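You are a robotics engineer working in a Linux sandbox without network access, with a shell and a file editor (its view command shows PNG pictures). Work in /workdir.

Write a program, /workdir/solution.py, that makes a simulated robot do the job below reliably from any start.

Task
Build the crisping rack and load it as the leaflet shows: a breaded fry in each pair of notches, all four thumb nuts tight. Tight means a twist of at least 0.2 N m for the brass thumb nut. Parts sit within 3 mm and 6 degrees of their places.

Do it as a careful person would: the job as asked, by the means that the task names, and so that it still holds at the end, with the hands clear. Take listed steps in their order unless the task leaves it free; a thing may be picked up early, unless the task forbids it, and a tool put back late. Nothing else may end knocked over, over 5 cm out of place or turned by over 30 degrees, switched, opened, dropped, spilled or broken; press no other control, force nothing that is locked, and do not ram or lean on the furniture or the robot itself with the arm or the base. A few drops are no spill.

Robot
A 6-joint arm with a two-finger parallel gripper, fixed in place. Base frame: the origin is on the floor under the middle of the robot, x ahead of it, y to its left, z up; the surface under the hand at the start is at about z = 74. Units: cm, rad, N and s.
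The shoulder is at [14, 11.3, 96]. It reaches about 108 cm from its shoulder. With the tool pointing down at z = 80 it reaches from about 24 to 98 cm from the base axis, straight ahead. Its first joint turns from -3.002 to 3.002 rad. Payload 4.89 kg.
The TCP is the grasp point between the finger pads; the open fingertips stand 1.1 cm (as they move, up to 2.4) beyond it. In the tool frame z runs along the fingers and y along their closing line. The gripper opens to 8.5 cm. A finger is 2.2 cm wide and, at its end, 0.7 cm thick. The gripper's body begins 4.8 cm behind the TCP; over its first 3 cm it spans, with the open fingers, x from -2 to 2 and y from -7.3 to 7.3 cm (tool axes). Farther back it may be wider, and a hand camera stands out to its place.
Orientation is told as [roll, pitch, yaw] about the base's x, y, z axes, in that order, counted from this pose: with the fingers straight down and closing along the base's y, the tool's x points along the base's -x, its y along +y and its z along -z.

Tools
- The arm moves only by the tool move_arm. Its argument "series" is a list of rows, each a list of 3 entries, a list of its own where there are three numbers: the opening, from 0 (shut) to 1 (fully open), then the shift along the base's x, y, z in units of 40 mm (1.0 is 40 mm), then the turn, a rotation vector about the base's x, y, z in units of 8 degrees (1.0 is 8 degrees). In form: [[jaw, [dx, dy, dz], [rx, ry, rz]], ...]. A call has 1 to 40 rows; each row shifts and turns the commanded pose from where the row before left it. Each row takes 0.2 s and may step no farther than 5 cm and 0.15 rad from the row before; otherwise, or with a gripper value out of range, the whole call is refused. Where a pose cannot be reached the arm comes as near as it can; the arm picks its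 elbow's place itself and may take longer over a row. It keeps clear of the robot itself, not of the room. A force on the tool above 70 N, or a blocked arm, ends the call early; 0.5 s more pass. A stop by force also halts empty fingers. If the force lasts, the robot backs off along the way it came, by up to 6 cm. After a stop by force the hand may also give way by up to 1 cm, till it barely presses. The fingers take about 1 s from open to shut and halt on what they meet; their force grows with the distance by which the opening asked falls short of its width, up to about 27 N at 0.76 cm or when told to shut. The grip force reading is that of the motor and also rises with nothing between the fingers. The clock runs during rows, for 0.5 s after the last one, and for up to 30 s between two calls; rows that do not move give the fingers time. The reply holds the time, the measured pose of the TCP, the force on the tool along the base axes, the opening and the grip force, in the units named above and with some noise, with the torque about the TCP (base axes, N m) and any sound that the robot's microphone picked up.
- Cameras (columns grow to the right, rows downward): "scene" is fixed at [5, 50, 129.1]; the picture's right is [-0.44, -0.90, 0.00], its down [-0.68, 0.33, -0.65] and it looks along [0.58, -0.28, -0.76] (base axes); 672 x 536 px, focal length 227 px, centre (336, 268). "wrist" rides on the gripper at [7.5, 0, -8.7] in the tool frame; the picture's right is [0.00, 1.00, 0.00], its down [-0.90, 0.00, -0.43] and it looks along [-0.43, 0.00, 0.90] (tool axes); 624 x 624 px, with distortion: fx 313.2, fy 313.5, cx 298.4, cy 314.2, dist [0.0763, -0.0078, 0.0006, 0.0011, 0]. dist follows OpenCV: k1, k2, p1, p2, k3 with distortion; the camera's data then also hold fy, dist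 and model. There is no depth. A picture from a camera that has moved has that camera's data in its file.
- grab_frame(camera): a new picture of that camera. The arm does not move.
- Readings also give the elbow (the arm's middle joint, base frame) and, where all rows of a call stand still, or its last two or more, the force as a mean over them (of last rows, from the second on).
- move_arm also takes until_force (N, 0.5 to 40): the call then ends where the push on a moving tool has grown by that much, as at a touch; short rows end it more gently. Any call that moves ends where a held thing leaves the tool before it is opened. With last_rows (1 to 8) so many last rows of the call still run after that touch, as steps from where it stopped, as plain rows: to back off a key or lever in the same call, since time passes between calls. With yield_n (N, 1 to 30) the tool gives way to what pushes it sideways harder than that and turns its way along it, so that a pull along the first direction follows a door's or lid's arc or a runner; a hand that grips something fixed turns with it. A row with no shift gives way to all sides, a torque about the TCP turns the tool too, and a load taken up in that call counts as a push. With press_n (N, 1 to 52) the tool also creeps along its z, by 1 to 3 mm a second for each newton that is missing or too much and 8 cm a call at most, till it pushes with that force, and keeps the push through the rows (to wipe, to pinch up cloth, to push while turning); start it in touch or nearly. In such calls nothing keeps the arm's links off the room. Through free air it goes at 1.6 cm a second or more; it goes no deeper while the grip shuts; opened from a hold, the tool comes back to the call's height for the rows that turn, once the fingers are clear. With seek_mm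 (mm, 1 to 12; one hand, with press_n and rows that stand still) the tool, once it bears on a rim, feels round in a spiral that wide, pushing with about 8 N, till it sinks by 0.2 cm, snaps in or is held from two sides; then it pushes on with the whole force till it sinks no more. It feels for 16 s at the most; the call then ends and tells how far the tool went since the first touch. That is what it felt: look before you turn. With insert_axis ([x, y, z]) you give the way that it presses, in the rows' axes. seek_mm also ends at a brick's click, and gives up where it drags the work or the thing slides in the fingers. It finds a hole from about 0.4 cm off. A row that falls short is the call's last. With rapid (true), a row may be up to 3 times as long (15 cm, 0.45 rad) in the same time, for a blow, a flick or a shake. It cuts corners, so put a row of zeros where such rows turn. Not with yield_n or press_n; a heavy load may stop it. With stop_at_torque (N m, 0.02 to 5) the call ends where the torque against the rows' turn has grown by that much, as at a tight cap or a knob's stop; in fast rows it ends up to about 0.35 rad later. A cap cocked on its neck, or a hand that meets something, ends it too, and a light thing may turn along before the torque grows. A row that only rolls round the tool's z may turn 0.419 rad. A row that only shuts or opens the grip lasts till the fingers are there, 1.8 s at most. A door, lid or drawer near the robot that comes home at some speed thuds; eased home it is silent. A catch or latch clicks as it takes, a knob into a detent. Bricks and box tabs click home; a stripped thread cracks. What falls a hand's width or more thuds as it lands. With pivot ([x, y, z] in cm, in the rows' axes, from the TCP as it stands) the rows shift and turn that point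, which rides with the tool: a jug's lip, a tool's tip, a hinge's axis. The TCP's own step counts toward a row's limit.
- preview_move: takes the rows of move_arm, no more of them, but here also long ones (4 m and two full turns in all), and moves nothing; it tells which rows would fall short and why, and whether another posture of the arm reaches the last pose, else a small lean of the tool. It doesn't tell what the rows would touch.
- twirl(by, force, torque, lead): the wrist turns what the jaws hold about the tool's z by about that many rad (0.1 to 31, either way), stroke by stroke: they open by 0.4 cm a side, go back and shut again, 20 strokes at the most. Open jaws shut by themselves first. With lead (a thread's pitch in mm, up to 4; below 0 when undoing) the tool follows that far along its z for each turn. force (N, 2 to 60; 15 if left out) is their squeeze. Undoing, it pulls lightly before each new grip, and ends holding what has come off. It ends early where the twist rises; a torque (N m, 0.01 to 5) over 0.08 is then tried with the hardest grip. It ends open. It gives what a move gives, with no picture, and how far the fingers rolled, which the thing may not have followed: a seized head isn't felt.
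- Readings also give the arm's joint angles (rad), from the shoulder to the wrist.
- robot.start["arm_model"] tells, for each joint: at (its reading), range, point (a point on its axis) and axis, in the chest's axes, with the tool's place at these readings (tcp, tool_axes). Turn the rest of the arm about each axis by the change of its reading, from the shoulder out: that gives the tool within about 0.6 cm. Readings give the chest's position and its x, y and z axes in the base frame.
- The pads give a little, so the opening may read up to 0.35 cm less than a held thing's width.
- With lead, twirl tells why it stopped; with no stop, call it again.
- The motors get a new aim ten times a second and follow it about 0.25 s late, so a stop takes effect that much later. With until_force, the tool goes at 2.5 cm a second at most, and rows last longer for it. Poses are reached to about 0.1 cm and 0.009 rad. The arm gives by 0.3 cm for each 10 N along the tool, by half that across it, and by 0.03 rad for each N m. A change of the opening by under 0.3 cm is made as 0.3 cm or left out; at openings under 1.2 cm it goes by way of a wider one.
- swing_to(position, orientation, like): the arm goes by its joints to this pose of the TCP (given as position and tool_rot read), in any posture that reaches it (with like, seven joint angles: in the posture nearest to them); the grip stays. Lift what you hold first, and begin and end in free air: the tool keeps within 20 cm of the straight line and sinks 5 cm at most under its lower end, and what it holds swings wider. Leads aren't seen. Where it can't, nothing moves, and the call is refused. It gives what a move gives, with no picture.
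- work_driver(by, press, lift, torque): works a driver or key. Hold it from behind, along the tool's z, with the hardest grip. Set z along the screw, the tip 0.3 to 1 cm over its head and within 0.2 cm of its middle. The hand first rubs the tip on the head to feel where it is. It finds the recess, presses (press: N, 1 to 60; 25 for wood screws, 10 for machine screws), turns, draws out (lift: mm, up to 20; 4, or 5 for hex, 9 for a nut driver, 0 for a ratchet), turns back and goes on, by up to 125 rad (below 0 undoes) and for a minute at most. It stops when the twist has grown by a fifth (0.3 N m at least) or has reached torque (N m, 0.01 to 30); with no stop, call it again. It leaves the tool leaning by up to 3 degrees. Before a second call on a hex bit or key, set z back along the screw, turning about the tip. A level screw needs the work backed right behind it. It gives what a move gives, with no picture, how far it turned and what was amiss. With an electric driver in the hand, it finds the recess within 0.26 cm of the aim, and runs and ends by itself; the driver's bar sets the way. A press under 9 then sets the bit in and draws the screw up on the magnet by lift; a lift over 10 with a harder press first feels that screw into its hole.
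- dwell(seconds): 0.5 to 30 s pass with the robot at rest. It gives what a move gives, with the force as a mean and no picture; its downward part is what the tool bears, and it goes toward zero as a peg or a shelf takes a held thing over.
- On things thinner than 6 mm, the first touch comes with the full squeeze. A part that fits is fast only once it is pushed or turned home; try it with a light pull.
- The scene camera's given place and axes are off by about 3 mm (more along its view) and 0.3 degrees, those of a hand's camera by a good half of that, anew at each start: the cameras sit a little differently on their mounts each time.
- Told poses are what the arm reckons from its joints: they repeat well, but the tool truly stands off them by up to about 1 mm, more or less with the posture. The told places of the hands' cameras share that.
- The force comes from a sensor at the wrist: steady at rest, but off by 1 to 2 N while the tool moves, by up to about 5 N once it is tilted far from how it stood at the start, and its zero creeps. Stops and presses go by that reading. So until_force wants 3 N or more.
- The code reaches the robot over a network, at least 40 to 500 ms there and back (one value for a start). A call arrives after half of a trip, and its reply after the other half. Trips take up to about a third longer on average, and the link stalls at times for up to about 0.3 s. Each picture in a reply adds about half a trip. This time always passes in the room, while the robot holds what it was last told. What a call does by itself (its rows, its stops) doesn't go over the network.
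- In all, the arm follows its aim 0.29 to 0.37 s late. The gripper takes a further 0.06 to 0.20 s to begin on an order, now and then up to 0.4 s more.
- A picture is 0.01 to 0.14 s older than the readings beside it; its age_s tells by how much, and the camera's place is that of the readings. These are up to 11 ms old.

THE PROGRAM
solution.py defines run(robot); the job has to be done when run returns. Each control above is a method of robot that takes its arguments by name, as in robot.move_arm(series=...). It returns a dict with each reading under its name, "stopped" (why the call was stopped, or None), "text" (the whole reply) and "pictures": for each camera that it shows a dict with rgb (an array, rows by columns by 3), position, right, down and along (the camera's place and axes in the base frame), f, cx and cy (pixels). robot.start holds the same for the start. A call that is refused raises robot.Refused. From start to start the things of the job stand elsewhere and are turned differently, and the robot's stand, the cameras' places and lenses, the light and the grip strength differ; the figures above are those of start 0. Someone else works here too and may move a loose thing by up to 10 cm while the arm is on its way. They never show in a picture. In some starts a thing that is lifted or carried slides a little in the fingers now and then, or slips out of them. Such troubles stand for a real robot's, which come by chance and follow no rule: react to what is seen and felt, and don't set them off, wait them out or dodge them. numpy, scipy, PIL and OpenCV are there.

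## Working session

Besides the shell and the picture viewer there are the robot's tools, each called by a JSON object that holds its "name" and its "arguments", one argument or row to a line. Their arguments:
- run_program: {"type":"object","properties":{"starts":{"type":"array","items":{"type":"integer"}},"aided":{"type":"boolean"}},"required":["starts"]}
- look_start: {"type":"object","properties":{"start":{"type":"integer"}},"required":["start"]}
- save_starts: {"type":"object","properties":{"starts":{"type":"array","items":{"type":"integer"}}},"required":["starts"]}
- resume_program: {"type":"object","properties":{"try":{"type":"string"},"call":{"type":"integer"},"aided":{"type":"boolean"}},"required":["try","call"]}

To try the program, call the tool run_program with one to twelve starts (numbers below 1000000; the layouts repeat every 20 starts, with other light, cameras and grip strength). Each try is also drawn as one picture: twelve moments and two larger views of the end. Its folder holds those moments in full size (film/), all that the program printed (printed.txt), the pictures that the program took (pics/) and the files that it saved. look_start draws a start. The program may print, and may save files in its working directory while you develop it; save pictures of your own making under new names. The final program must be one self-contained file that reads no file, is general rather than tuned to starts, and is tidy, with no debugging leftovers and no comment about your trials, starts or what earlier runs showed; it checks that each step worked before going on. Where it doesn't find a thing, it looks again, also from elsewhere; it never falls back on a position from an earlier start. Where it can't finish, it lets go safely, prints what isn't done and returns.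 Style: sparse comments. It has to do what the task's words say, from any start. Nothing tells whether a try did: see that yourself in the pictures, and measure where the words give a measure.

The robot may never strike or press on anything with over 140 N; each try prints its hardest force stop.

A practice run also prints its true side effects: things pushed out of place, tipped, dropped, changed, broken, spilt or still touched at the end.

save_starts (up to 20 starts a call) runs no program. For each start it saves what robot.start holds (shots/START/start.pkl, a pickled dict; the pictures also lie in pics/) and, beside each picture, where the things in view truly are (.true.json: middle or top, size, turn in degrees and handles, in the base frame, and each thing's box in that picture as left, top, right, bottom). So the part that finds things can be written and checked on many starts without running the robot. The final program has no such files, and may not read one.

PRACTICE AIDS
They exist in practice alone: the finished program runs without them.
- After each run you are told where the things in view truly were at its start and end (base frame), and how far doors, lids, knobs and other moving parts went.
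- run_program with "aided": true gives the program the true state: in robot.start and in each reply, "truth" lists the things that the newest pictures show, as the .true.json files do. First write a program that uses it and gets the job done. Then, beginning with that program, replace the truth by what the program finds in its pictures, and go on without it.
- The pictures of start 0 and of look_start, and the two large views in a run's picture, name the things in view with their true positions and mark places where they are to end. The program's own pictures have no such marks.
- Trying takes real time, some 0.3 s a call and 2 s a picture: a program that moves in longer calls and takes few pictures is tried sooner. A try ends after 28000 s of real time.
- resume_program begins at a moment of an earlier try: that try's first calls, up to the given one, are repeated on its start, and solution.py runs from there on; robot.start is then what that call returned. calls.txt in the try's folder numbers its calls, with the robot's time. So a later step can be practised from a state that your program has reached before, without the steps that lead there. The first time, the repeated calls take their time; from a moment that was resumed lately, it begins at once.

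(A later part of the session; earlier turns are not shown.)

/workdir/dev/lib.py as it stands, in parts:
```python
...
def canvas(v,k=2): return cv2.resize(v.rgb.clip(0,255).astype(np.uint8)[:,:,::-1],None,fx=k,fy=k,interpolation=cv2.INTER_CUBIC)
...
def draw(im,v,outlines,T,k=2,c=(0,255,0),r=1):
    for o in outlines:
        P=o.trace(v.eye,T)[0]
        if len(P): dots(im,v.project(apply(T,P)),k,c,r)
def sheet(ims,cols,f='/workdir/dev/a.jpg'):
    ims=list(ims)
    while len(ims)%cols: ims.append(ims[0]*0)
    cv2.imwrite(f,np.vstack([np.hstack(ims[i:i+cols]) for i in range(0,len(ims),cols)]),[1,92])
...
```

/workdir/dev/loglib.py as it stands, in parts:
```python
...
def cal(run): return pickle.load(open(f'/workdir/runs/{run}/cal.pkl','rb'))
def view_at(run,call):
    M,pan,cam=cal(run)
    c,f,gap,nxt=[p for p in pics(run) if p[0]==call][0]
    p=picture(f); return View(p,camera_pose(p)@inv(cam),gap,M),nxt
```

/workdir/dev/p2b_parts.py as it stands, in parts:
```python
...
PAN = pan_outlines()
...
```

```bash
cd /workdir; sed -n 1,370p dev/p4_job.py
```

```text
class Kind:
    """A sort of part as it lies: its half sizes, its width at the grip, and the fingertips' height over its foot.

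    One that has fallen over becomes another kind when it is tipped. Each of its tips is a turn of the hand from
    its x axis and the pitch, in the frame so turned, of the side that is to come up. A rail is rolled about its
    length instead, till it topples by itself. Doubt is a handicap for outlines that fit other kinds too.
    One with a length may also be taken by its ends.
    """

    def __init__(self, name, outlines, finder, half, width, toe, squeeze=0.0, floor=TABLE,
                 becomes=None, tips=(), roll=None, doubt=0.0, length=None):
        self.name, self.outlines, self.finder, self.half = name, outlines, finder, np.array(half)
        self.width, self.toe, self.squeeze, self.level = width, toe, squeeze, floor + half[2]
        self.becomes, self.tips, self.roll, self.doubt = becomes, tips, roll, doubt
        self.grips = [(turn, width) for turn in (ALL_ROUND if half[0] == half[1] else (0, np.pi))]
        self.grips += [(turn, length) for turn in (QUARTER, -QUARTER) if length]
        self.part = becomes.part if becomes else self
        self.round, self.long = half[0] == half[1], half[0] > 10
        if self.round:
            self.skin = np.concatenate([ring(half[0], z, n=12) for z in np.linspace(-half[2], half[2], 5)])
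        else:
            self.skin = box(np.linspace(-half[0], half[0], int(3 * half[0])), (-width / 2, 0, width / 2), (-half[2], half[2]))
        if self.long:
            self.skin = np.r_[self.skin, box((-12, -11, 11, 12), (-half[1], half[1]), (-half[2], half[2]))]
        self.offsets = [(0,)] + [(-s * half[0], s * half[0]) for s in (0.35, 0.7) if half[0] >= 2 and not squeeze]


QUARTER = np.pi / 2
ALL_ROUND = np.arange(24) * np.pi / 12
RAILS = Kind("rail", RAIL, find_rails, (12.55, 1.05, 0.9), 1.4, 0.3)
FRIES = Kind("fry", FRY, find_fries, (5.5, 0.9, 0.9), 1.8, 0.35, squeeze=1.54, floor=TABLE + 0.4)
SPACERS = Kind("spacer", SPACER, find_spacers, (0.95, 0.95, 2.0), 1.9, 1.4)
NUTS = Kind("thumb nut", NUT, find_nuts, (1.4, 1.4, 0.78), 2.8, 0.35)
FALLEN_SPACERS = Kind("fallen spacer", FALLEN_SPACER, find_fallen_spacers, (2.0, 0.95, 0.95), 1.9, 0.2,
                      becomes=SPACERS, tips=list(itertools.product((0, np.pi), (QUARTER, -QUARTER))), length=4.0)
NUTS_ON_EDGE = Kind("nut on edge", tipped_nut_outlines(QUARTER), find_tipped_nuts, (0.78, 1.4, 1.4), 2.8, 0.2,
                    becomes=NUTS, tips=[(0, QUARTER), (np.pi, -QUARTER)], length=1.56)
LEANING_NUTS = Kind("leaning nut", tipped_nut_outlines(0.73), find_tipped_nuts, (1.5, 1.4, 1.09), 2.8, 0.2,
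                    becomes=NUTS, tips=[(0, 0.73), (np.pi, -0.73)])
UPTURNED_NUTS = Kind("upturned nut", UPTURNED_NUT, find_nuts, (1.4, 1.4, 0.78), 2.8, 0.15,
                     becomes=NUTS_ON_EDGE, tips=[(turn, QUARTER) for turn in ALL_ROUND])
TOPPLING_RAILS = Kind("toppling rail", None, None, (12.55, 1.4, 1.35), 2.2, 0.6, becomes=RAILS, roll=0.0)
STRAY_RAILS = Kind("stray rail", RAIL, find_stray_rails, (12.55, 1.05, 0.9), 1.4, 0.5, becomes=RAILS, roll=0.0, doubt=0.05)
FALLEN_RAILS = Kind("fallen rail", FALLEN_RAIL, find_stray_rails, (12.55, 0.9, 1.05), 1.8, 1.0,
                    becomes=TOPPLING_RAILS, roll=0.92)
UPTURNED_RAILS = Kind("upturned rail", UPTURNED_RAIL, find_stray_rails, (12.55, 1.05, 0.9), 1.4, 0.9,
                      becomes=TOPPLING_RAILS, roll=0.98, doubt=0.25)
KINDS = [RAILS, FRIES, SPACERS, NUTS, FALLEN_SPACERS, NUTS_ON_EDGE, LEANING_NUTS, UPTURNED_NUTS,
         STRAY_RAILS, FALLEN_RAILS, UPTURNED_RAILS]
LEANS = [(0,), (0.15, -0.15), (0.3, -0.3), (0.45, -0.45), (0.6, -0.6), (-0.75,), (-0.9,)]

# The leaflet's steps, each with its places in the pan's frame.
LOWER_RAILS, UPPER_RAILS = ([pose((0, v, z)) for v in (-3.6, 3.6)] for z in (3.1, 8.9))
LOWER_FRIES, UPPER_FRIES = ([pose((u, 0, z), QUARTER) for u in NOTCHES] for z in (3.9, 9.7))
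STEPS = [("lower rails", RAILS, LOWER_RAILS),
         ("lower fries", FRIES, LOWER_FRIES),
         ("spacers", SPACERS, [pose((u, v, 6.0)) for u, v in POSTS]),
         ("upper rails", RAILS, UPPER_RAILS),
         ("thumb nuts", NUTS, [pose((u, v, 10.58)) for u, v in POSTS]),
         ("upper fries", FRIES, UPPER_FRIES)]
CRUISE = TABLE + POST_TOP + 1.2
PAN_SKIN = np.concatenate([box(np.linspace(-14.5, 14.5, 40), (-8.5, -8.0, 8.0, 8.5), (0.9, 1.85)),
                           box((-14.5, -14.0, 14.0, 14.5), np.linspace(-8.5, 8.5, 24), (0.9, 1.85))]
                          + [ring(0.3, z, post, 4) for post in POSTS for z in np.linspace(0.5, POST_TOP, 16)])
UPPER_HAND = [((-4, 4), (-4, 4), (-20, -7.3)), ((-2, 2), (-7.3, 7.3), (-11, -7.8)), ((0, 10), (-3, 3), (-13, -7.3))]
UPPER_CORNERS = np.concatenate([box(*ranges) for ranges in UPPER_HAND])


class Thing:
    def __init__(self, kind, T, late=False):
        self.kind, self.T, self.late, self.sightings = kind, T, late, 0

    @property
    def place(self):
        return self.T[:3, 3]

    def update(self, kind, T):
        roll = np.arctan2(T[2, 1], T[2, 2])
        kind, T = TOPPLING_RAILS if abs(roll) > 0.3 else kind, T @ pose(roll=-roll)
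        if kind is STRAY_RAILS and abs(T[2, 3] - kind.level) + 11.5 * abs(T[2, 0]) < 0.4:
            kind, T = RAILS, at_height(pose(T[:3, 3], yaw_of(T)), kind.level)
        self.kind, self.T, self.sightings = kind, T, self.sightings + 1

    def shuts_out(self, kind, T):
        """Whether a part of this kind can't lie at that pose as well."""
        if kind.long and self.kind.long:
            ends = apply(inv(self.T) @ T, [(-8, 0, 0), (8, 0, 0)])
            return np.abs(ends[:, 1]).max() < 1.5 and abs(ends[:, 0].mean()) < 20
        if self.kind is FRIES and kind.part is NUTS:
            return (np.abs(apply(inv(self.T), T[:3, 3])[:2]) < (6.0, 1.8)).all()
        return kind.long == self.kind.long and apart(self.place, T[:3, 3]) < (1.6 if kind is self.kind else 2.3)


# A grasp: the tool's pose, the part's width there, the kind and pose that it is taken as, and the fingers' opening.
Grasp = collections.namedtuple("Grasp", "tool width kind frame gap cost", defaults=(None, None))


def box_distance(points, boxes):
    low, high = np.array(boxes, float).transpose(2, 0, 1)
    outside = np.maximum(low - points[:, None], points[:, None] - high)
    distance = np.linalg.norm(outside.clip(0), axis=2) + outside.max(2).clip(None, 0)
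    return distance.min(initial=20.0)


def grasp_pose(kind, T, yaw, lean):
    z = T[2, 3] - kind.half[2] + kind.toe + tip_reach(0) * np.cos(lean) + 1.1 * abs(np.sin(lean))
    return tool_pose(at_height(T, z)[:3, 3] - 1.4 * np.sin(lean) * heading(yaw), yaw, lean)


def tipping_pose(kind, T, yaw, tip):
    """A leaning grasp from which the pads clear the table both before and after the part is tipped.

    The hand leans less towards its camera than away from it.
    """
    angle = abs(tip)
    lean = angle * (0.605 if tip > 0 else 0.395)
    up = kind.toe - kind.half[2] + 1.1 * np.sin(lean)
    ahead = (up * np.cos(angle) + kind.becomes.half[2] - kind.toe - 1.1 * np.sin(angle - lean)) / np.sin(angle)
    P = tool_pose(T[:3, 3] + up * UP - np.sign(tip) * ahead * heading(yaw), yaw, -np.sign(tip) * lean)
    return shifted(P, -tip_reach(0) * P[:3, 2])


def grasps(thing):
    """Groups of grasps, the better ones first."""
    kind, T, yaw = thing.kind, thing.T, yaw_of(thing.T)
    yield [Grasp(tipping_pose(kind, T, yaw + turn, tip), kind.width, kind.becomes, T @ pose(yaw=turn, pitch=tip))
           for turn, tip in kind.tips]
    taken_as, roll = (kind, 0.0) if kind.roll is None else (kind.becomes, kind.roll)
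    for offsets, leans in itertools.product(kind.offsets, LEANS):
        yield [Grasp(grasp_pose(kind, T @ pose((x, 0, 0)), yaw + turn, lean), width, taken_as,
                     T @ pose(yaw=turn * kind.round, roll=-roll))
               for x in offsets for lean in leans for turn, width in kind.grips if x == 0 or width == kind.width]


def lean_of(T):
    return np.arcsin(T[:3, 2] @ heading(yaw_of(T)))


def best_fit(view, outlines, guess, offsets, spread, reach):
    """The best of the fits from several starts about the guess, with a liking for those near it."""
    def merit(found):
        change = inv(guess) @ found[0] - np.eye(4)
        return found[1] - 0.08 * (np.linalg.norm(change[:3, 3]) + 2 * np.linalg.norm(change[:3, :3]))
    return max((fit([view], outlines, guess @ offset, spread, reach) for offset in offsets), key=merit)


class Job:
    def __init__(self, robot):
        self.robot = robot
        self.arm = Arm(robot)
        self.camera = inv(self.arm.measured) @ camera_pose(robot.start["pictures"]["wrist"])
        self.mount = np.eye(4)
        self.pan = self.leaflet = None
        self.loose, self.built, self.table, self.failed, self.lookalikes = [], [], [], [], []
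        self.kind = self.held = self.taken_at = None
        self.handled = collections.defaultdict(list)

    # Seeing

    def look(self):
        picture = self.robot.grab_frame(camera="wrist")["pictures"]["wrist"]
        return View(picture, camera_pose(picture) @ inv(self.camera), self.arm.gap, self.mount)

    def look_out(self, *poses):
        """A view from one of these poses, drawn back as far as the reach and the leaflet need."""
        self.rise()
        if not self.kind:
            self.arm.opening = FULL_GAP
        T = min(map(self.within_reach, poses), key=lambda P: abs(self.arm.roll(P)) - 2 * min(self.room(P), 2.0))
        while self.room(T) < 1.0:
            T = shifted(T, self.leaflet.front + UP)
        self.travel(self.raised(T))
        return self.look()

    def look_from(self, azimuth, radius, z, turn=0.0):
        spot = at_height(pose(self.arm.hub + max(radius, 41.0) * heading(azimuth)), z)[:3, 3]
        return self.look_out(tool_pose(spot, azimuth + turn))

    def look_down_on(self, T, height, yaws, beyond=5.5):
        """A view with the hand so far beyond this place, and the camera nearly over it."""
        return self.look_out(*[tool_pose(T[:3, 3] + height * UP + beyond * heading(yaw), yaw) for yaw in yaws])

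    def spot_pan(self):
        """Finds the pan, and gives the view of it from above."""
        guess = find_pan(View(self.robot.grab_frame(camera="scene")["pictures"]["scene"]))
        spots = [self.arm.polar(T[:3, 3]) for T in (guess, self.pan, self.arm.aim) if T is not None]
        spots += [(55.0, spots[0][1] + turn) for turn in (0.45, -0.45, 0.9, -0.9)]
        for radius, azimuth in spots:
            view = self.look_from(azimuth, radius + 6 * bool(self.built), TABLE + 34)
            found = find_pan(view)
            if found is not None:
                if self.pan is not None and abs(wrap(yaw_of(found) - yaw_of(self.pan))) > np.pi / 2:
                    found = found @ pose(yaw=np.pi)
                self.pan = found
                return view
        raise Trouble("the pan isn't to be seen")

    def survey(self):
        for _ in range(3):
            views = [self.spot_pan()]
            r, a = self.arm.polar(self.pan[:3, 3])
            views += [self.look_from(a, r, TABLE + z, turn) for z, turn in ((29, 1.57), (30, 2.6), (29, -1.9), (19, 0))]
            views += [self.look_from(a + side, r + out, TABLE + 34)
                      for side, out in ((-0.4, 10), (-0.4, -10), (0.42, -12), (0.42, 10))]
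            self.mount, self.pan, agreed = calibrate(views, self.pan)
            if agreed > 0.8:
                break
        else:
            raise Trouble("the views of the pan don't agree")
        self.leaflet = find_leaflet(views)
        for view in views:
            self.take_stock(view)

    def solids(self):
        feet = [apply(self.pan @ pose((*post, 1.1)), barrel(1.2, 2.2)) for post in POSTS]
        return feet + [apply(self.pan @ slot, kind.skin) for kind, slot in self.built]

    def in_pan(self, p):
        return (np.abs(apply(inv(self.pan), p)[:2]) < (14.5, 8.5)).all()

    def take_stock(self, view, part=None):
        """Notes the loose parts in this view, and fallen ones of this sort; gives those that it saw."""
        clear, seen = view.past(self.solids()), []
        built = [Thing(kind, self.pan @ slot) for kind, slot in self.built if kind.long]
        finds = [(support - kind.doubt - 0.05 * (kind is not kind.part), kind, T)
                 for kind in KINDS if kind.part in (kind, part)
                 for T, support in kind.finder(view if kind.long and kind.becomes else clear, kind)]
        for _, kind, T in sorted(finds, key=lambda f: -f[0]):
            p = T[:3, 3]
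            if self.leaflet and self.leaflet.hides(view.eye, p) or self.in_pan(p) and kind.part is not part:
                continue
            if kind.becomes and (all(apart(p, q) > 25 for q in self.handled[part]) or any(apart(p, q) < 2.5 for q in self.lookalikes)):
                continue
            rivals = seen + [t for t in built if abs(t.place[2] - p[2]) < 1.5]
            rivals += [t for t in self.loose if t.kind is FRIES and kind.tips]
            if any(t.shuts_out(kind, T) for t in rivals):
                continue
            thing = next((t for t in self.loose if t.kind.part is kind.part and apart(t.place, p) < 1.6), None)
            if thing is None:
                thing = Thing(kind, T, late=kind.part is part)
                self.loose.append(thing)
            on_floor = self.in_pan(p) and kind.roll is None
            thing.update(kind, shifted(T, on_floor * PAN_FLOOR * (view.eye - p) / (view.eye - p)[2]))
            seen.append(thing)
            if thing.sightings == 2 and kind in (RAILS, SPACERS, NUTS):
                self.table.append(apply(T, kind.skin))
        return seen

    def search(self, part, everywhere=True):
        """Looks round the hand, then over the table, till the known parts of this sort have changed."""
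        r, a = self.arm.polar(self.pan[:3, 3])
        here, towards = self.arm.polar(self.arm.aim[:3, 3])
        spots = [(towards, here + 4, TABLE + 21, 0.0), (towards, here, TABLE + 28, 2.4)]
        if everywhere:
            spots += [(a + side, r + out, TABLE + z, turn) for z, turn in ((30, 0.0), (24, 1.5), (24, -1.5))
                      for side, out in ((0.42, 10), (0.42, -18), (0, -22), (-0.4, -18), (-0.4, 12), (0, 12), (0, 0))]
        known, seen = list(self.loose), []
        for spot in spots:
            seen += self.take_stock(self.look_from(*spot), part)
            if any(t.kind.part is part and t not in known for t in seen):
                return True
        if everywhere:
            self.loose = [t for t in self.loose if t in seen or t.kind.part is not part]
        return len(self.loose) < len(known)

    def follow_pan(self, view):
        """Measures the pan anew; tells whether its sides and its ends are both about where they were."""
        view = view.past(self.solids() + ([apply(view.tool @ self.held, self.kind.skin)] if self.kind else []))
        T, _, _ = fit([view], PAN, self.pan, [0.3, 0.3, 0, 0, 0, 0.02], 0.6)
        for outline, least in zip(PAN, (20, 0)):
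            found, seen = Edges(view, [outline], T, 2).support(T)
            if found < max(least, 0.45 * seen - 2):
                return False
        self.pan = T
        return True

    def see_held(self, view):
        """Measures the held part anew, as it may have slid; tells whether it is still in the fingers."""
        slides = [pose((x, 0, z), pitch=pitch) for x in np.linspace(-1.2, 1.2, 9) for z in (0, -0.35, -0.7)
                  for pitch in ((0,) if self.kind is NUTS else (0, -0.08, 0.08, -0.17, 0.17))]
        spread = [0.2, 0.1, 0.15, 0.002, 0.03, 0 if self.kind.round else 0.005]
        outlines = HELD_RAIL if self.kind is RAILS else self.kind.outlines
        T, support, _ = best_fit(view, outlines, view.tool @ self.held, slides, spread, 0.2)
        if support > 0.5:
            self.held = inv(view.tool) @ T
        return support > 0.5

    def seated(self, view, kind, slot):
        """Whether this view shows the part in its place, and its pose if it shows it at all."""
        self.follow_pan(view)
        goal = self.pan @ slot
        if kind is FRIES:
            spread, play, least = [0.4, 0.2, 0, 0, 0, 0.03], 0.21, 0.62
        else:
            spread, play, least = [0.1, 0.1, 0.4, 0, 0, 0], 0.35, 0.5
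        T, support, _ = fit([view], kind.outlines, goal, spread, 0.5)
        if support < least:
            offsets = [pose((0, 0, z)) for z in np.arange(0, POST_TOP + 1 - slot[2, 3], 0.5)]
            if kind is FRIES:
                offsets = [pose((x, y, 0), yaw) for x in np.arange(-3, 3.1, 0.75) for y in (-1.2, 0, 1.2) for yaw in (-0.2, 0, 0.2)]
            T, support, _ = best_fit(view, kind.outlines, goal, offsets, spread, 0.5)
        if support < least:
            return False, None
        return np.linalg.norm(T[:3, 3] - goal[:3, 3]) < play and abs(wrap(yaw_of(T) - yaw_of(goal))) < 0.08, T

    # Moving

    def obstacles(self, without=None):
        points = [apply(self.pan, PAN_SKIN)] + [apply(self.pan @ slot, kind.skin) for kind, slot in self.built]
        points += [apply(t.T, t.kind.skin) for t in self.loose if t is not without]
        return np.concatenate(points + ([self.leaflet.points] if self.leaflet else []))

    def clearance(self, T, gap, points):
        """How far the hand and the wrist stay from these points and, above the fingers, from the table."""
        near, joints = apply(inv(T), points), self.arm.joints(T)
        return min(box_distance(near[(np.abs(near[:, :2]) < 14).all(1)], hand_boxes(gap) + UPPER_HAND),
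                   np.linalg.norm(points - joints[:, None], axis=2).min() - 6.0,
                   joints[:, 2].min() - TABLE - 7.0, apply(T, UPPER_CORNERS)[:, 2].min() - TABLE)

    def room(self, T):
        """How far the arm, the hand and its load stay from the leaflet."""
        if self.leaflet is None:
            return 20.0
        room = self.clearance(T, self.arm.opening, self.leaflet.points)
        if self.kind:
            load = apply(inv(T @ self.held), self.leaflet.points)
            room = min(room, box_distance(load, [np.outer(self.kind.half, (-1, 1))]))
        return room

    def within_reach(self, T, slack=0.4):
        for _ in range(60):
            radius, azimuth = self.arm.polar(T[:3, 3])
            if self.arm.slack(T) >= slack or 42 < radius < 45:
                break
            T = shifted(T, heading(azimuth) * np.sign(43 - radius))
        return T

    def raised(self, T):
        """This pose, lifted till the hand and its load pass over the posts."""
        corners = [box(*ranges) for ranges in hand_boxes(self.arm.opening)] + [UPPER_CORNERS]
        if self.kind:
            corners.append(apply(self.held, self.kind.skin))
        return shifted(T, UP * max(0.0, CRUISE - apply(T, np.concatenate(corners))[:, 2].min()))

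    def rise(self):
        start = self.arm.aim
        top = self.raised(start)
        if top[2, 3] - start[2, 3] > 0.4:
            way = [top] if self.arm.slack(top) > 0 else [shifted(start, 4 * UP), self.within_reach(top)]
            self.arm.move(*way, step=2.0)

    def travel(self, goal, opening=None):
        self.rise()
        if self.kind and self.arm.dropped:
            return
        start, ways = self.arm.aim, []
        front = self.leaflet.front if self.leaflet else np.zeros(3)
        for a, b in sorted(itertools.product((0, 6, 12, 20), repeat=2), key=sum):
            way = [shifted(start, a * front)] * (a > 0) + [shifted(goal, b * front)] * (b > 0) + [goal]
            poses = [T for A, B in zip([start] + way, way) for T in self.arm.between(A, B, np.linspace(0.1, 1, 10))[0]]
            ways.append((min(min(map(self.room, poses)), 2.5 + 10 * min(map(self.arm.slack, poses))), way))
            if ways[-1][0] > min(2.5, self.room(start), self.room(goal)) - 0.1:
                break
        self.arm.move(*max(ways, key=lambda w: w[0])[1], step=3.5, opening=opening, rest=1)

    def lower(self, goal, force):
        """Goes to the goal by feel; tells how far short of it the hand was stopped."""
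        if self.arm.move(goal, step=0.5, until_force=force):
```

```bash
cd /workdir; sed -n 371,720p dev/p4_job.py; cat dev/off.py dev/ed.py dev/exp10.py dev/quick.py
```

```text
            return 0.0
        return self.arm.measured[2, 3] - goal[2, 3]

    # Handling

    def turns_for(self, kind, held, goal, points, count):
        """Turns about the vertical with which a part held this way can be set at the goal, with their costs."""
        options = []
        for turn in np.linspace(0, 2 * np.pi, 2 if kind.half[0] > 2 else count, endpoint=False):
            T = goal @ pose(yaw=turn) @ inv(held)
            clear = self.clearance(T, kind.width + 1.0, points)
            if min(self.arm.slack(T), self.arm.slack(at_height(T, CRUISE + 4.5))) > 0 and clear > 0.1:
                sideways = count == 4 and abs(np.cos(turn)) > 0.5 and kind.round
                options.append((self.arm.strain(T) + sideways + 2 * max(0, 0.6 - clear), turn))
        return sorted(options)

    def grasp_for(self, thing, slot):
        """The best grasp that also serves at this place, or None."""
        kind, points = thing.kind, self.obstacles(thing)
        for group in grasps(thing):
            options, turns = [], {}
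            for grasp in group:
                T = grasp.tool
                if min(self.arm.slack(T), self.arm.slack(shifted(T, 4.5 * UP))) < 0.2:
                    continue
                held = inv(T) @ grasp.frame
                hold = tuple(held[:3].round(2).flat)
                if hold not in turns:
                    turns[hold] = [(0, 0)] if kind.becomes or slot is None else self.turns_for(kind, held, self.pan @ slot, points, 4)
                failures = sum(apart(F[:3, 3], T[:3, 3]) < 1.5 and abs(F[:3, 1] @ T[:3, 1]) > 0.8 for F in self.failed)
                if failures > 1 and kind is not FRIES:
                    continue
                for play in (1.5, 0.8) if turns[hold] else ():
                    clear = self.clearance(T, grasp.width + play, points)
                    if clear > 0.1:
                        cost = 8 * abs(lean_of(T)) + self.arm.strain(T) + 3 * max(0, 1.2 - clear) - 1.8 * play
                        cost += turns[hold][0][0] + 0.5 * abs(held[0, 3]) * kind.long + 4 * failures
                        options.append(grasp._replace(gap=grasp.width + play, cost=cost))
            for grasp in sorted(options, key=lambda g: g.cost):
                if all(self.clearance(shifted(grasp.tool, z * UP), grasp.gap, points) > 0 for z in (2, 4, 7)):
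                    return grasp
        return None

    def choose(self, part, slots):
        options = []
        for thing in [t for t in self.loose if t.kind.part is part]:
            def distance(slot):
                return apart(thing.place, (self.pan @ slot)[:3, 3])
            for slot in sorted(slots, key=distance) if part.round else slots:
                grasp = self.grasp_for(thing, slot)
                if grasp:
                    astray = bool(thing.kind.becomes) + self.in_pan(thing.place) + 0.4 * thing.late
                    options.append((grasp.cost + 0.03 * distance(slot) + (thing.sightings < 2) - 12 * astray, thing, slot))
                    break
        return min(options, key=lambda o: o[0])[1:] if options else (None, None)

    def in_the_way(self, part):
        """A loose thing that lies close to a part of this sort and that the hand can take, or None."""
        for wanted, thing in itertools.permutations(self.loose, 2):
            if wanted.kind.part is part and thing.kind is not FRIES:
                between = box_distance(apply(inv(wanted.T) @ thing.T, thing.kind.skin), [np.outer(wanted.kind.half, (-1, 1))])
                if between < 2.0 and self.grasp_for(thing, None):
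                    return thing
        return None

    def let_go(self, opening):
        self.arm.grip(opening)
        self.kind = None

    def examine(self, thing):
        """Finds from two sides how a part lies that seems to have fallen over; tells whether it is such a part."""
        azimuth = self.arm.polar(thing.place)[1]
        views = [self.look_down_on(thing.T, 13 + 2 * thing.kind.long, azimuth + np.array(turns), 1.5)
                 for turns in ((0, np.pi), (1.6, -1.6))]
        kinds, foot = [kind for kind in KINDS if kind.part is thing.kind.part], thing.place - UP * thing.kind.half[2]
        if thing.kind.long:
            spread, starts = SLOPING + [0, 0, 0, 0.3, 0, 0], [(kind, thing.T) for kind in kinds[1:]]
            starts += [(kind, T) for kind in kinds[1:] for view in views
                       for T, _ in kind.finder(view, kind) if thing.shuts_out(kind, T)]
            starts = [(kind, T @ pose(yaw=yaw, roll=roll)) for kind, T in starts for yaw in (0, np.pi) for roll in (0, -0.7, 0.7)]
        else:
            spread, views = FLAT * [1, 1, 0, 0, 0, 3], [view.past(self.solids()) for view in views]
            starts = [(kind, pose(foot + UP * kind.half[2], yaw))
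                      for kind in kinds for yaw in ALL_ROUND[::24 if kind.round else 2]]
        T, support, seen, kind = max(((*fit(views, kind.outlines, T, spread, 0.6), kind) for kind, T in starts),
                                     key=lambda f: f[1] - f[3].doubt - 0.05 * abs(f[0][2, 1]))
        if support > 0.68 and seen > 0.4:
            thing.update(kind, T)
            return True
        self.lookalikes.append(thing.place)
        return False

    def close_in(self, thing, slot):
        """Hovers over the part and measures it from there; gives the grasp, or None if it has gone."""
        grasp = self.grasp_for(thing, slot)
        for _ in range(4):
            if thing.kind.becomes:
                return self.grasp_for(thing, slot) if self.examine(thing) else None
            if grasp is None:
                break
            T = grasp.tool
            self.travel(self.within_reach(self.raised(tool_pose(T[:3, 3], yaw_of(T), max(-0.3, lean_of(T))))), grasp.gap)
            before, view = thing.place, self.look()
            if thing not in self.take_stock(view, thing.kind.part):
                T, support, seen = fit([view], thing.kind.outlines, thing.T, FLAT, 0.5)
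                if support < 0.62 or seen < 0.4:
                    break
                thing.T = T
            grasp = self.grasp_for(thing, slot)
            if apart(before, thing.place) < 0.7 and not thing.kind.becomes:
                return grasp
        return None

    def take_hold(self, kind, grasp):
        """Lowers the fingers and shuts them, a little further each time that a soft part gives way."""
        short = self.lower(grasp.tool, 4.0)
        if short > 0.25:
            # Where a finger meets something low, a hard part is taken higher up.
            if kind.squeeze or short > kind.half[2] - kind.toe + 0.1:
                return False
            self.arm.move(shifted(self.arm.aim, 0.3 * UP))
        for more in (0.0, 0.12, 0.24) if kind.squeeze else (0.0,):
            width, force = self.arm.grip(kind.squeeze - more), self.arm.reply["grip_force"]
            fits = (-1.2 if kind is TOPPLING_RAILS else -0.45) < width - grasp.width < 0.25
            if fits and 1.5 < force and (force < 15 or not kind.squeeze) and not self.arm.dropped:
                return True
            self.arm.grip(grasp.gap)
        return False

    def pick(self, thing, slot):
        self.handled[thing.kind.part].append(thing.place)
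        grasp = self.close_in(thing, slot)
        self.loose.remove(thing)
        if grasp is None:
            return False
        kind, T, gap = thing.kind, grasp.tool, grasp.gap
        if np.abs(T[:3, :3] - self.arm.aim[:3, :3]).max() > 0.1 or kind.becomes:
            self.travel(self.within_reach(self.raised(T)), gap)
        over = shifted(T, UP * (2 * kind.half[2] - kind.toe + 1.0))
        way = [shifted(over, 2 * UP)] * (apart(over[:3, 3], self.arm.aim[:3, 3]) > 2)
        if not self.arm.move(*way, over, step=2.0, opening=gap) or not self.take_hold(kind, grasp):
            self.failed.append(T)
            return False
        self.kind, self.taken_at, self.held = grasp.kind, T, inv(T) @ grasp.frame
        self.held[:3, 3] = apply(inv(self.arm.measured), thing.place) * (1, 0, 1)
        return True

    def free_places(self, points):
        """Poses for the held part on the stretch of table where parts have lain, the roomy and handy ones first."""
        kind, others, places = self.kind, cKDTree(points), []
        area = Delaunay(np.concatenate(self.table + [apply(self.pan, PAN_SKIN)])[:, :2])
        middles = box(*np.linspace(area.min_bound, area.max_bound, 40).T, [kind.level])
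        for yaw in ALL_ROUND[:12 if kind.long else 1]:
            skins = middles[:, None] + apply(pose(yaw=yaw), kind.skin)
            inside = (area.find_simplex(0.8 * skins[..., :2] + 0.2 * middles[:, None, :2]) >= 0).all(1)
            for p, room in zip(middles[inside], others.query(skins[inside], distance_upper_bound=8)[0].min(1)):
                if room > 2.0 + kind.long and not self.in_pan(p):
                    cost = 0.3 * abs(self.arm.polar(p)[0] - 56) + 0.05 * apart(p, self.arm.aim[:3, 3]) - 1.5 * min(room, 8)
                    places.append((cost, pose(p, yaw)))
        return [T for _, T in sorted(places, key=lambda place: place[0])]

    def resting_poses(self):
        """Tool poses that set the held part down; one that is still to be tipped, so that it can be."""
        kind, points, tried = self.kind, self.obstacles(), []
        for spot in self.free_places(points) if kind is not FRIES else ():
            if len(tried) < 3 and all(apart(spot[:3, 3], p) > 3 for p in tried):
                for _, turn in self.turns_for(kind, self.held, spot, points, 12):
                    grasp = kind.tips and self.grasp_for(Thing(kind, spot @ pose(yaw=turn)), None)
                    if not kind.tips or grasp and grasp.kind is not kind:
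                        tried.append(spot[:3, 3])
                        yield spot @ pose(yaw=turn) @ inv(self.held)
                        break
        yield self.taken_at

    def put_down(self):
        for goal in self.resting_poses():
            self.travel(self.within_reach(self.raised(goal)))
            if not self.arm.dropped and self.arm.move(shifted(goal, 5 * UP), step=2.0):
                if self.lower(shifted(goal, -0.3 * UP), 3.5) < 0.9:
                    break
            if self.arm.dropped:
                break
        if self.kind is TOPPLING_RAILS:
            # The lower finger slides out level from under the rail, and the upper one draws it over.
            self.let_go(self.arm.gap + 0.5)
            self.arm.move(shifted(self.arm.aim, 0.2 * UP - 2.5 * unit(self.arm.aim[:3, 2] * (1, 1, 0))), step=0.4)
        else:
            self.let_go(self.arm.gap + 0.8)
        self.arm.move(self.arm.aim @ pose((0, 0, -4)), step=1.0)

    def line_up(self, slot, turn):
        """Hovers over the place and measures the pan and the held part there; gives the tool's pose at the seat."""
        for _ in range(4):
            seat = self.pan @ slot @ pose(yaw=turn) @ inv(self.held)
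            # From a little way back, a held fry hides the one below it.
            hover = self.raised(shifted(seat, -3.5 * heading(yaw_of(seat))) if self.kind is FRIES else seat)
            self.travel(hover)
            if self.arm.dropped:
                return None
            view = self.look()
            if not self.see_held(view):
                return None
            if not self.follow_pan(view):
                self.spot_pan()
                continue
            before, seat = seat, self.pan @ slot @ pose(yaw=turn) @ inv(self.held)
            if np.abs(seat - before)[:3, :3].max() < 0.1 and apart(seat[:3, 3], before[:3, 3]) < 1.2:
                return seat
        return None

    def lay(self, seat):
        return self.arm.move(at_height(seat, self.arm.aim[2, 3] - 0.5)) and self.lower(shifted(seat, 0.08 * UP), 3.5) < 0.4

    def thread_on(self, slot, seat, seek):
        """Lowers a rail, spacer or nut over the tips of the posts, till it bears on its seat or on the thread."""
        rest = 0.6 * (self.kind is NUTS)
        drop = POST_TOP + self.kind.half[2] - slot[2, 3] - rest + 0.5
        goal = shifted(seat, UP * (rest - 0.5))
        if not self.arm.move(shifted(goal, UP * (drop + 0.5)), step=1.0, rest=1):
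            return False
        short = self.lower(goal, 8.0)
        if seek and short > max(drop - 0.6, 0.9) and not self.arm.dropped:
            self.arm.move(rest=4, press_n=6.0, seek_mm=3.0)
            self.arm.forget()
            if self.arm.measured[2, 3] < goal[2, 3] + drop - 0.4:
                short = self.lower(at_height(self.arm.aim, goal[2, 3]), 8.0)
        if 0.9 < short < drop - 0.45 and not self.arm.dropped:
            short = self.lower(at_height(self.arm.aim, goal[2, 3]), 14.0)
        return short < 0.9 and (self.arm.reply["stopped"] is not None or self.arm.reply["ft_force"][2] > 3)

    def tighten(self, slot):
        """Runs the nut down and tightens it. A nut that binds at once is taken off again."""
        nut = self.arm.aim @ self.held
        square = grasp_pose(NUTS, at_height(self.pan @ slot, nut[2, 3] + 0.1), yaw_of(self.arm.aim), 0.0)
        if np.linalg.norm((square - self.arm.aim)[:3, 3]) > 0.3 or abs(lean_of(self.arm.aim)) > 0.04:
            self.arm.grip(NUTS.width + 1.0)
            self.arm.move(shifted(square, 0.5 * UP), square, step=0.5)
        turned = 0.0
        for _ in range(7):
            rolled, stopped = self.arm.twirl(by=25.0, torque=0.3, lead=1.0)
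            turned += rolled
            if self.arm.gap < NUTS.width - 0.5:
                return False
            if stopped:
                if turned > 20:
                    return True
                self.arm.twirl(by=-turned - 8.0, torque=0.5, lead=-1.0)
                return False
        raise Trouble("a thumb nut doesn't come tight")

    def place(self, slot):
        kind = self.kind
        turns = self.turns_for(kind, self.held, self.pan @ slot, self.obstacles(), 4)
        for attempt in range(4 if turns else 0):
            seat = self.line_up(slot, turns[0][1])
            if seat is None or self.clearance(seat, kind.width + 1.0, self.obstacles()) < 0:
                break
            done = self.lay(seat) if kind is FRIES else self.thread_on(slot, seat, attempt > 0)
            if self.arm.dropped:
                break
            if done and (kind is not NUTS or self.tighten(slot)):
                self.let_go(kind.width + 1.0)
                return True
        return False

    def check(self, kind, slot, view=None):
        """Tells whether the part sits in its place. One that sits badly is noted as loose again."""
        goal, found = self.pan @ slot, None
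        for height, turn in ((11, 0), (15, np.pi / 2)) if view is None else ((0, 0), (11, 0), (15, np.pi / 2)):
            if height:
                view = self.look_down_on(goal, height, yaw_of(goal) + turn + np.array([0, np.pi]))
            good, T = self.seated(view, kind, slot)
            if good:
                return True
            found = T if found is None else found
        if kind is NUTS:
            raise Trouble("a thumb nut that felt tight isn't seen in its place")
        if found is not None:
            self.loose.append(Thing(kind, found))
        return False

    def fill(self, part, slots):
        """Puts one part in one of these places, and gives that place."""
        knocked = False
        for _ in range(16):
            if knocked and not any(self.in_pan(t.place) for t in self.loose):
                knocked = False
                self.review(LOWER_FRIES)
            thing, slot = self.choose(part, slots)
            if thing is None:
                if self.search(part):
                    continue
                thing, self.failed = self.in_the_way(part), []
                if thing is None:
                    raise Trouble(f"no {part.name} is to be seen where the hand can take it")
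            if self.pick(thing, slot) and slot is not None and thing.kind is part and self.place(slot):
                self.rise()
                if self.check(part, slot, None if part is FRIES else self.look()):
                    return slot
            elif self.kind and not self.arm.dropped and self.arm.gap > 0.9:
                self.put_down()
            lost, self.kind = self.kind is not None, None
            self.handled[thing.kind.part].append(self.arm.aim[:3, 3])
            knocked |= lost and not self.missing(LOWER_FRIES) and len(self.missing(UPPER_RAILS)) == 2
            self.search(thing.kind.part, everywhere=lost)
        raise Trouble(f"a {part.name} would not go into its place")

    def missing(self, slots):
        return [slot for slot in slots if not any(slot is filled for _, filled in self.built)]

    def do_step(self, kind, slots):
        while self.missing(slots):
            self.built.append((kind, self.fill(kind, self.missing(slots))))

    def review(self, fries):
        """Checks this layer of fries and the nuts once more, and lays a fry anew that is out of place."""
        for _ in range(3):
            view = self.look_down_on(self.pan, 25, yaw_of(self.pan) + np.array([-0.5, 0.5]) * np.pi)
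            self.built = [(kind, slot) for kind, slot in self.built
                          if kind is SPACERS or slot[2, 3] < fries[0][2, 3] or self.check(kind, slot, view)]
            if not self.missing(fries):
                return
            self.do_step(FRIES, fries)

    def build(self):
        self.survey()
        for _, kind, slots in STEPS:
            self.do_step(kind, slots)
        self.review(UPPER_FRIES)

    def withdraw(self):
        if self.kind:
            self.put_down()
        radius, azimuth = self.arm.polar(self.arm.aim[:3, 3])
        spot = at_height(pose(self.arm.hub + np.clip(radius, 45, 60) * heading(azimuth)), TABLE + 32)[:3, 3]
        self.travel(tool_pose(spot, azimuth), FULL_GAP)


def run(robot):
    job = Job(robot)
    for stage in (job.build, job.withdraw):
        try:
            stage()
        except (Trouble, robot.Refused) as trouble:
            print("Stopped:", trouble)
    undone = [f"{len(job.missing(slots))} of the {name}" for name, _, slots in STEPS if job.missing(slots)]
    print("Not done: " + ", ".join(undone) if undone else "The rack is built, tightened and loaded.")
exec(open('/workdir/dev/lib.py').read()); exec(open('/workdir/dev/loglib.py').read())
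for _f in sorted(glob.glob('/workdir/dev/p[34]*.py')): exec(compile(open(_f).read(),_f,'exec'))
class Fake:
    def __init__(s,n): s.start=pickle.load(open(f'/workdir/shots/{n%20}/start.pkl','rb'))
def job_of(run):
    j=Job(Fake(int(run.split('start')[1]))); j.mount,j.pan,j.camera=cal(run)
    V=[view_at(run,p[0])[0] for p in pics(run)[:9]]
    j.leaflet=find_leaflet(V)
    for v in V: j.take_stock(v)
    return j
def sub(f,a,b):
    f='/workdir/dev/'+f+'.py'
    s=open(f).read(); assert s.count(a)==1,(f,a,s.count(a)); open(f,'w').write(s.replace(a,b))

_LEANS = list(LEANS)
_cycle = itertools.cycle([0.3, 0.6, 0.45, -0.6, 0.45, 0.3, 0.6, 0.45])
_fill = Job.fill
def _f(job, part, slots):
    LEANS[:] = ([(next(_cycle),)] if part is FRIES else []) + _LEANS
    r = _fill(job, part, slots)
    if part is FRIES:
        goal = job.pan @ r
        for height, turn in ((15, np.pi / 2),):
            job.seated(job.look_down_on(goal, height, yaw_of(goal) + turn + np.array([0, np.pi])), part, r)
        _log('DONE')
    return r
Job.fill = _f
_choose = Job.choose
def _c(job, part, slots):
    if part is FRIES:
        keep = job.loose
        ok = [t for t in keep if t.kind is FRIES and (g := job.grasp_for(t, slots[0])) and abs(lean_of(g.tool) - LEANS[0][0]) < 0.05]
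        if ok:
            t = max(ok, key=lambda t: job.arm.polar(t.place)[0])
            return t, slots[0]
    return _choose(job, part, slots)
Job.choose = _c
def _build(job):
    job.survey()
    for _, kind, slots in STEPS:
        if kind is not NUTS: job.do_step(kind, slots)
Job.build = _build
def _quick(self, slot):
    return True
Job.tighten = _quick
_seated = Job.seated
def _s2(self, view, kind, slot):
    return _seated(self, view, kind, shifted(slot, 0.6 * UP) if kind is NUTS else slot)
Job.seated = _s2
```

```bash
cd /workdir; cat dev/lib.py dev/loglib.py dev/show.py; ls runs | tail -12; grep -n "follow_pan\|see_held" runs/031_start201/log.txt | sed -n 1,200p | tail -60
```

```text
import glob, json, pickle, sys, time, os
import numpy as np, cv2
np.set_printoptions(precision=3,suppress=True,linewidth=170)
for _f in sorted(glob.glob('/workdir/dev/p[12]*.py')): exec(compile(open(_f).read(),_f,'exec'))
def picture(f):
    d=json.load(open(f.replace('.png','.json'))); d['rgb']=cv2.imread(f)[:,:,::-1].copy(); return d
def files(run): return sorted(glob.glob(f'/workdir/runs/{run}/pics/*_wrist.png'),key=lambda f:int(f.split('/')[-1].split('_')[0]))
_s=pickle.load(open('/workdir/shots/0/start.pkl','rb'))
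_T=pose(_s['position'],*_s['tool_rot'][::-1]); _T[:3,:3]=_T[:3,:3]@FINGERS_DOWN
CAM=inv(_T)@camera_pose(_s['pictures']['wrist'])
def load(f,gap=8.5,mount=np.eye(4)):
    p=picture(f); return View(p,camera_pose(p)@inv(CAM),gap,mount)
def truth(run): return json.load(open(f'/workdir/runs/{run}/truth.json'))
def true_pan(run):
    t=[t for t in truth(run) if t['name']=='drip pan'][0]; return pose(t['centre'][:2]+[74.0],np.radians(t['yaw']))
def canvas(v,k=2): return cv2.resize(v.rgb.clip(0,255).astype(np.uint8)[:,:,::-1],None,fx=k,fy=k,interpolation=cv2.INTER_CUBIC)
def dots(im,px,k=2,c=(0,255,0),r=1):
    for p in np.reshape(px,(-1,2)):
        if np.all(np.abs(p)<5000): cv2.circle(im,tuple(int(round(((q+.5)*k-.5)*8)) for q in p),r*8,c,-1,cv2.LINE_AA,3)
def draw(im,v,outlines,T,k=2,c=(0,255,0),r=1):
    for o in outlines:
        P=o.trace(v.eye,T)[0]
        if len(P): dots(im,v.project(apply(T,P)),k,c,r)
def sheet(ims,cols,f='/workdir/dev/a.jpg'):
    ims=list(ims)
    while len(ims)%cols: ims.append(ims[0]*0)
    cv2.imwrite(f,np.vstack([np.hstack(ims[i:i+cols]) for i in range(0,len(ims),cols)]),[1,92])
SURVEYS=[f'008_start{s}' for s in (7,8,11,13,18,19,4,12)]
def survey(run):
    V=[load(f) for f in files(run)[1:]]
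    M,pan,ok=calibrate(V,true_pan(run)); return V,M,pan,ok
def true_things(run,name):
    return [pose(t['centre'],np.radians(t['yaw']+(90 if 'fry' in name else 0))) for t in truth(run) if t['name']==name]
import re
def pics(run):
    """[(call, file, gap, following log lines)] for the wrist pictures of a run."""
    L=open(f'/workdir/runs/{run}/log.txt').read().split('\n'); F=files(run)[1:]; out=[]; gap=8.5
    for i,l in enumerate(L):
        m=re.search(r' gap ([\d.]+)',l)
        if m and '#' in l: gap=float(m[1])
        m=re.match(r' *#(\d+) picture wrist',l)
        if m:
            nxt=[]
            for x in L[i+1:]:
                if x.strip().startswith('#'): break
                nxt.append(x.strip())
            out.append((int(m[1]),F[len(out)] if len(out)<len(F) else None,gap,nxt))
    return out
def parse(s,tool=False):
    v=[float(x) for x in s.strip('<>').replace('|',' ').split()]
    T=pose(v[:3],v[5],v[4],v[3])
    if tool: T[:3,:3]=T[:3,:3]@FINGERS_DOWN
    return T
def poses(l): return re.findall(r'<-?\d[^<>]*\|[^<>]*>',l)
def cal(run): return pickle.load(open(f'/workdir/runs/{run}/cal.pkl','rb'))
def view_at(run,call):
    M,pan,cam=cal(run)
    c,f,gap,nxt=[p for p in pics(run) if p[0]==call][0]
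    p=picture(f); return View(p,camera_pose(p)@inv(cam),gap,M),nxt
exec(open('/workdir/dev/lib.py').read()); exec(open('/workdir/dev/loglib.py').read())
# usage: show.py cols run:call[:x,y,z[:halfpx]] ...
ims=[]
for a in sys.argv[2:]:
    p=a.split(':'); v=view_at(p[0],int(p[1]))[0]; im=canvas(v,1)
    if len(p)>2:
        c=v.project(np.array([float(x) for x in p[2].split(',')])); h=int(p[3]) if len(p)>3 else 60
        im=cv2.resize(cv2.getRectSubPix(im,(2*h,2*h),tuple(map(float,c))),(480,480),interpolation=cv2.INTER_CUBIC)
    else: im=cv2.resize(im,(480,480),interpolation=cv2.INTER_AREA)
    cv2.putText(im,p[0][4:]+' #'+p[1],(5,18),0,0.6,(0,255,0),1); ims.append(im)
sheet(ims,int(sys.argv[1]))
030_start10
030_start12
030_start2
030_start3
030_start5
030_start7
031_start103
031_start15
031_start201
031_start207
031_start208
031_start4
1151:   = see_held view -> True sup 0.98 seen 0.82 held <0.40 0.02 2.27|0.001 0.596 -0.002> at <62.15 22.38 87.43|-0.003 0.001 0.742>
1152:   = follow_pan view -> False sup 0.38 seen 0.35 <66.22 23.12 74.00|0.000 0.000 2.310>
1160:   = see_held view -> True sup 1.00 seen 0.82 held <0.40 0.02 2.27|0.001 0.596 -0.001> at <62.19 22.39 87.41|-0.002 -0.005 0.738>
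1161:   = follow_pan view -> False sup 0.43 seen 0.35 <66.22 23.12 74.00|0.000 0.000 2.310>
1198:   = see_held view -> True sup 0.99 seen 0.82 held <0.47 0.02 2.29|0.000 0.593 -0.001> at <62.27 22.41 87.32|-0.001 -0.007 0.743>
1199:   = follow_pan view -> False sup 0.43 seen 0.35 <66.22 23.11 74.00|0.000 0.000 2.311>
1207:   = see_held view -> True sup 0.98 seen 0.83 held <0.44 0.02 2.32|0.000 0.592 -0.001> at <62.19 22.39 87.40|0.002 0.002 0.740>
1208:   = follow_pan view -> False sup 0.41 seen 0.36 <66.22 23.10 74.00|0.000 0.000 2.311>
1216:   = see_held view -> True sup 0.98 seen 0.83 held <0.43 0.02 2.34|0.001 0.591 -0.002> at <62.22 22.36 87.36|-0.000 0.003 0.743>
1217:   = follow_pan view -> False sup 0.50 seen 0.36 <66.23 23.11 74.00|0.000 0.000 2.310>
1225:   = see_held view -> True sup 0.98 seen 0.82 held <0.42 0.02 2.34|0.002 0.592 -0.001> at <62.27 22.35 87.41|-0.002 -0.001 0.739>
1226:   = follow_pan view -> False sup 0.41 seen 0.36 <66.25 23.10 74.00|0.000 0.000 2.310>
1264:   = see_held view -> True sup 1.00 seen 0.84 held <0.46 0.02 2.38|0.001 0.587 0.001> at <62.23 22.38 87.28|0.001 -0.015 0.738>
1265:   = follow_pan view -> False sup 0.47 seen 0.35 <66.25 23.09 74.00|0.000 0.000 2.311>
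1274:   = see_held view -> True sup 0.99 seen 0.82 held <0.45 0.02 2.38|0.002 0.587 0.001> at <62.14 22.35 87.46|0.000 -0.001 0.740>
1275:   = follow_pan view -> False sup 0.37 seen 0.35 <66.21 23.11 74.00|0.000 0.000 2.310>
1283:   = see_held view -> True sup 0.99 seen 0.83 held <0.45 0.02 2.36|0.002 0.589 0.000> at <62.15 22.38 87.40|0.000 -0.003 0.740>
1284:   = follow_pan view -> False sup 0.38 seen 0.35 <66.21 23.09 74.00|0.000 0.000 2.310>
1292:   = see_held view -> True sup 0.98 seen 0.83 held <0.43 0.02 2.39|0.003 0.589 0.001> at <62.18 22.38 87.45|-0.000 0.001 0.736>
1293:   = follow_pan view -> False sup 0.41 seen 0.36 <66.23 23.10 74.00|0.000 0.000 2.310>
1330:   = see_held view -> True sup 1.00 seen 0.82 held <0.44 0.02 2.37|0.003 0.594 0.003> at <62.21 22.46 87.33|-0.002 -0.008 0.740>
1331:   = follow_pan view -> False sup 0.37 seen 0.35 <66.22 23.10 74.00|0.000 0.000 2.311>
1339:   = see_held view -> True sup 1.00 seen 0.83 held <0.41 0.02 2.40|0.003 0.593 0.002> at <62.19 22.39 87.38|-0.000 -0.004 0.739>
1340:   = follow_pan view -> False sup 0.36 seen 0.35 <66.21 23.14 74.00|0.000 0.000 2.310>
1348:   = see_held view -> True sup 1.00 seen 0.83 held <0.39 0.02 2.43|0.003 0.592 0.001> at <62.13 22.37 87.42|0.002 -0.001 0.740>
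1349:   = follow_pan view -> False sup 0.39 seen 0.35 <66.20 23.09 74.00|0.000 0.000 2.310>
1357:   = see_held view -> True sup 0.99 seen 0.83 held <0.38 0.02 2.44|0.004 0.592 0.001> at <62.21 22.39 87.39|-0.006 0.000 0.742>
1358:   = follow_pan view -> False sup 0.37 seen 0.36 <66.23 23.12 74.00|0.000 0.000 2.311>
1396:   = see_held view -> True sup 0.99 seen 0.83 held <0.49 0.02 2.35|-0.003 0.593 -0.006> at <62.25 22.45 87.34|-0.002 -0.004 0.749>
1397:   = follow_pan view -> False sup 0.36 seen 0.35 <66.23 23.09 74.00|0.000 0.000 2.311>
1405:   = see_held view -> True sup 0.98 seen 0.85 held <0.47 0.03 2.38|-0.002 0.592 -0.005> at <62.16 22.44 87.46|0.003 0.001 0.740>
1406:   = follow_pan view -> False sup 0.37 seen 0.35 <66.23 23.12 74.00|0.000 0.000 2.310>
1414:   = see_held view -> True sup 0.99 seen 0.83 held <0.46 0.02 2.39|-0.000 0.592 -0.004> at <62.16 22.39 87.44|-0.003 0.002 0.738>
1415:   = follow_pan view -> False sup 0.41 seen 0.36 <66.24 23.11 74.00|0.000 0.000 2.310>
1423:   = see_held view -> True sup 0.99 seen 0.83 held <0.41 0.02 2.49|0.001 0.585 -0.003> at <62.23 22.41 87.39|-0.002 -0.007 0.739>
1424:   = follow_pan view -> False sup 0.38 seen 0.36 <66.24 23.11 74.00|0.000 0.000 2.310>
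1461:   = see_held view -> True sup 0.99 seen 0.81 held <0.44 0.02 2.28|0.000 0.591 -0.000> at <62.09 22.44 87.42|-0.001 -0.008 0.745>
1462:   = follow_pan view -> False sup 0.35 seen 0.35 <66.22 23.12 74.00|0.000 0.000 2.310>
1470:   = see_held view -> True sup 0.98 seen 0.82 held <0.42 0.02 2.29|0.002 0.589 0.000> at <62.20 22.33 87.33|0.000 0.004 0.738>
1471:   = follow_pan view -> False sup 0.44 seen 0.36 <66.22 23.10 74.00|0.000 0.000 2.310>
1479:   = see_held view -> True sup 0.98 seen 0.82 held <0.41 0.02 2.31|0.002 0.591 -0.001> at <62.18 22.36 87.31|0.004 0.004 0.741>
1480:   = follow_pan view -> False sup 0.49 seen 0.36 <66.21 23.10 74.00|0.000 0.000 2.310>
1488:   = see_held view -> True sup 0.97 seen 0.82 held <0.39 0.02 2.34|0.003 0.591 -0.001> at <62.25 22.39 87.31|0.001 -0.001 0.738>
1489:   = follow_pan view -> False sup 0.41 seen 0.35 <66.24 23.09 74.00|0.000 0.000 2.310>
1526:   = see_held view -> True sup 1.00 seen 0.82 held <0.46 0.02 2.28|0.003 0.594 0.003> at <62.25 22.36 87.31|0.001 -0.008 0.741>
1527:   = follow_pan view -> False sup 0.39 seen 0.35 <66.24 23.08 74.00|0.000 0.000 2.310>
1535:   = see_held view -> True sup 0.99 seen 0.83 held <0.44 0.02 2.30|0.003 0.593 0.003> at <62.25 22.38 87.39|0.001 -0.000 0.734>
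1536:   = follow_pan view -> False sup 0.41 seen 0.35 <66.23 23.13 74.00|0.000 0.000 2.310>
1544:   = see_held view -> True sup 0.99 seen 0.82 held <0.43 0.02 2.32|0.002 0.594 0.000> at <62.18 22.33 87.45|0.003 -0.003 0.743>
1545:   = follow_pan view -> False sup 0.31 seen 0.35 <66.22 23.09 74.00|0.000 0.000 2.310>
1553:   = see_held view -> True sup 0.98 seen 0.82 held <0.41 0.02 2.35|0.003 0.592 0.000> at <62.17 22.36 87.43|0.001 -0.001 0.739>
1554:   = follow_pan view -> False sup 0.44 seen 0.35 <66.21 23.12 74.00|0.000 0.000 2.310>
1592:   = see_held view -> True sup 0.99 seen 0.82 held <0.55 0.02 2.22|0.000 0.597 -0.000> at <62.25 22.45 87.41|-0.001 0.000 0.742>
1593:   = follow_pan view -> False sup 0.41 seen 0.35 <66.22 23.09 74.00|0.000 0.000 2.310>
1601:   = see_held view -> True sup 0.99 seen 0.84 held <0.53 0.02 2.24|0.001 0.597 -0.001> at <62.21 22.42 87.35|0.001 -0.000 0.741>
1602:   = follow_pan view -> False sup 0.41 seen 0.35 <66.24 23.11 74.00|0.000 0.000 2.310>
1610:   = see_held view -> True sup 0.99 seen 0.84 held <0.52 0.03 2.26|0.001 0.597 -0.002> at <62.16 22.40 87.44|0.000 -0.002 0.745>
1611:   = follow_pan view -> False sup 0.37 seen 0.35 <66.22 23.12 74.00|0.000 0.000 2.310>
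1619:   = see_held view -> True sup 0.99 seen 0.83 held <0.50 0.02 2.29|0.002 0.597 -0.001> at <62.14 22.44 87.44|-0.001 -0.000 0.742>
1620:   = follow_pan view -> False sup 0.43 seen 0.35 <66.22 23.11 74.00|0.000 0.000 2.311>
```

```bash
cd /workdir; cat > dev/t41.py <<'E'
exec(open('/workdir/dev/off.py').read())
ims=[]
for run,call in (('031_start201',229),('031_start15',69)):
    v,nxt=view_at(run,call); M,pan,cam=cal(run)
    print(nxt)
    im=canvas(v,1.5); draw(im,v,PAN,pan,1.5,(0,255,0))
    ims.append(im)
sheet(ims,2)
E
python3 dev/t41.py
```

```text
['= see_held view -> True sup 1.00 seen 0.81 held <0.42 0.02 2.16|-0.001 0.597 -0.003> at <62.21 22.42 87.28|-0.005 -0.003 0.747>', '= follow_pan view -> False sup 0.40 seen 0.36 <66.24 23.11 74.00|0.000 0.000 2.310>', '> spot_pan']
['= see_held view -> True sup 1.00 seen 0.84 held <0.41 -0.00 2.21|0.000 0.591 -0.000> at <62.67 17.57 87.19|0.002 -0.013 0.733>', '= follow_pan view -> True sup 0.60 seen 0.70 <63.62 21.47 74.00|0.000 0.000 2.299>', '< line_up -> <64.42 19.23 79.97|0.001 -0.591 0.727>', '> lay <64.42 19.23 79.97|0.001 -0.591 0.727>']
```

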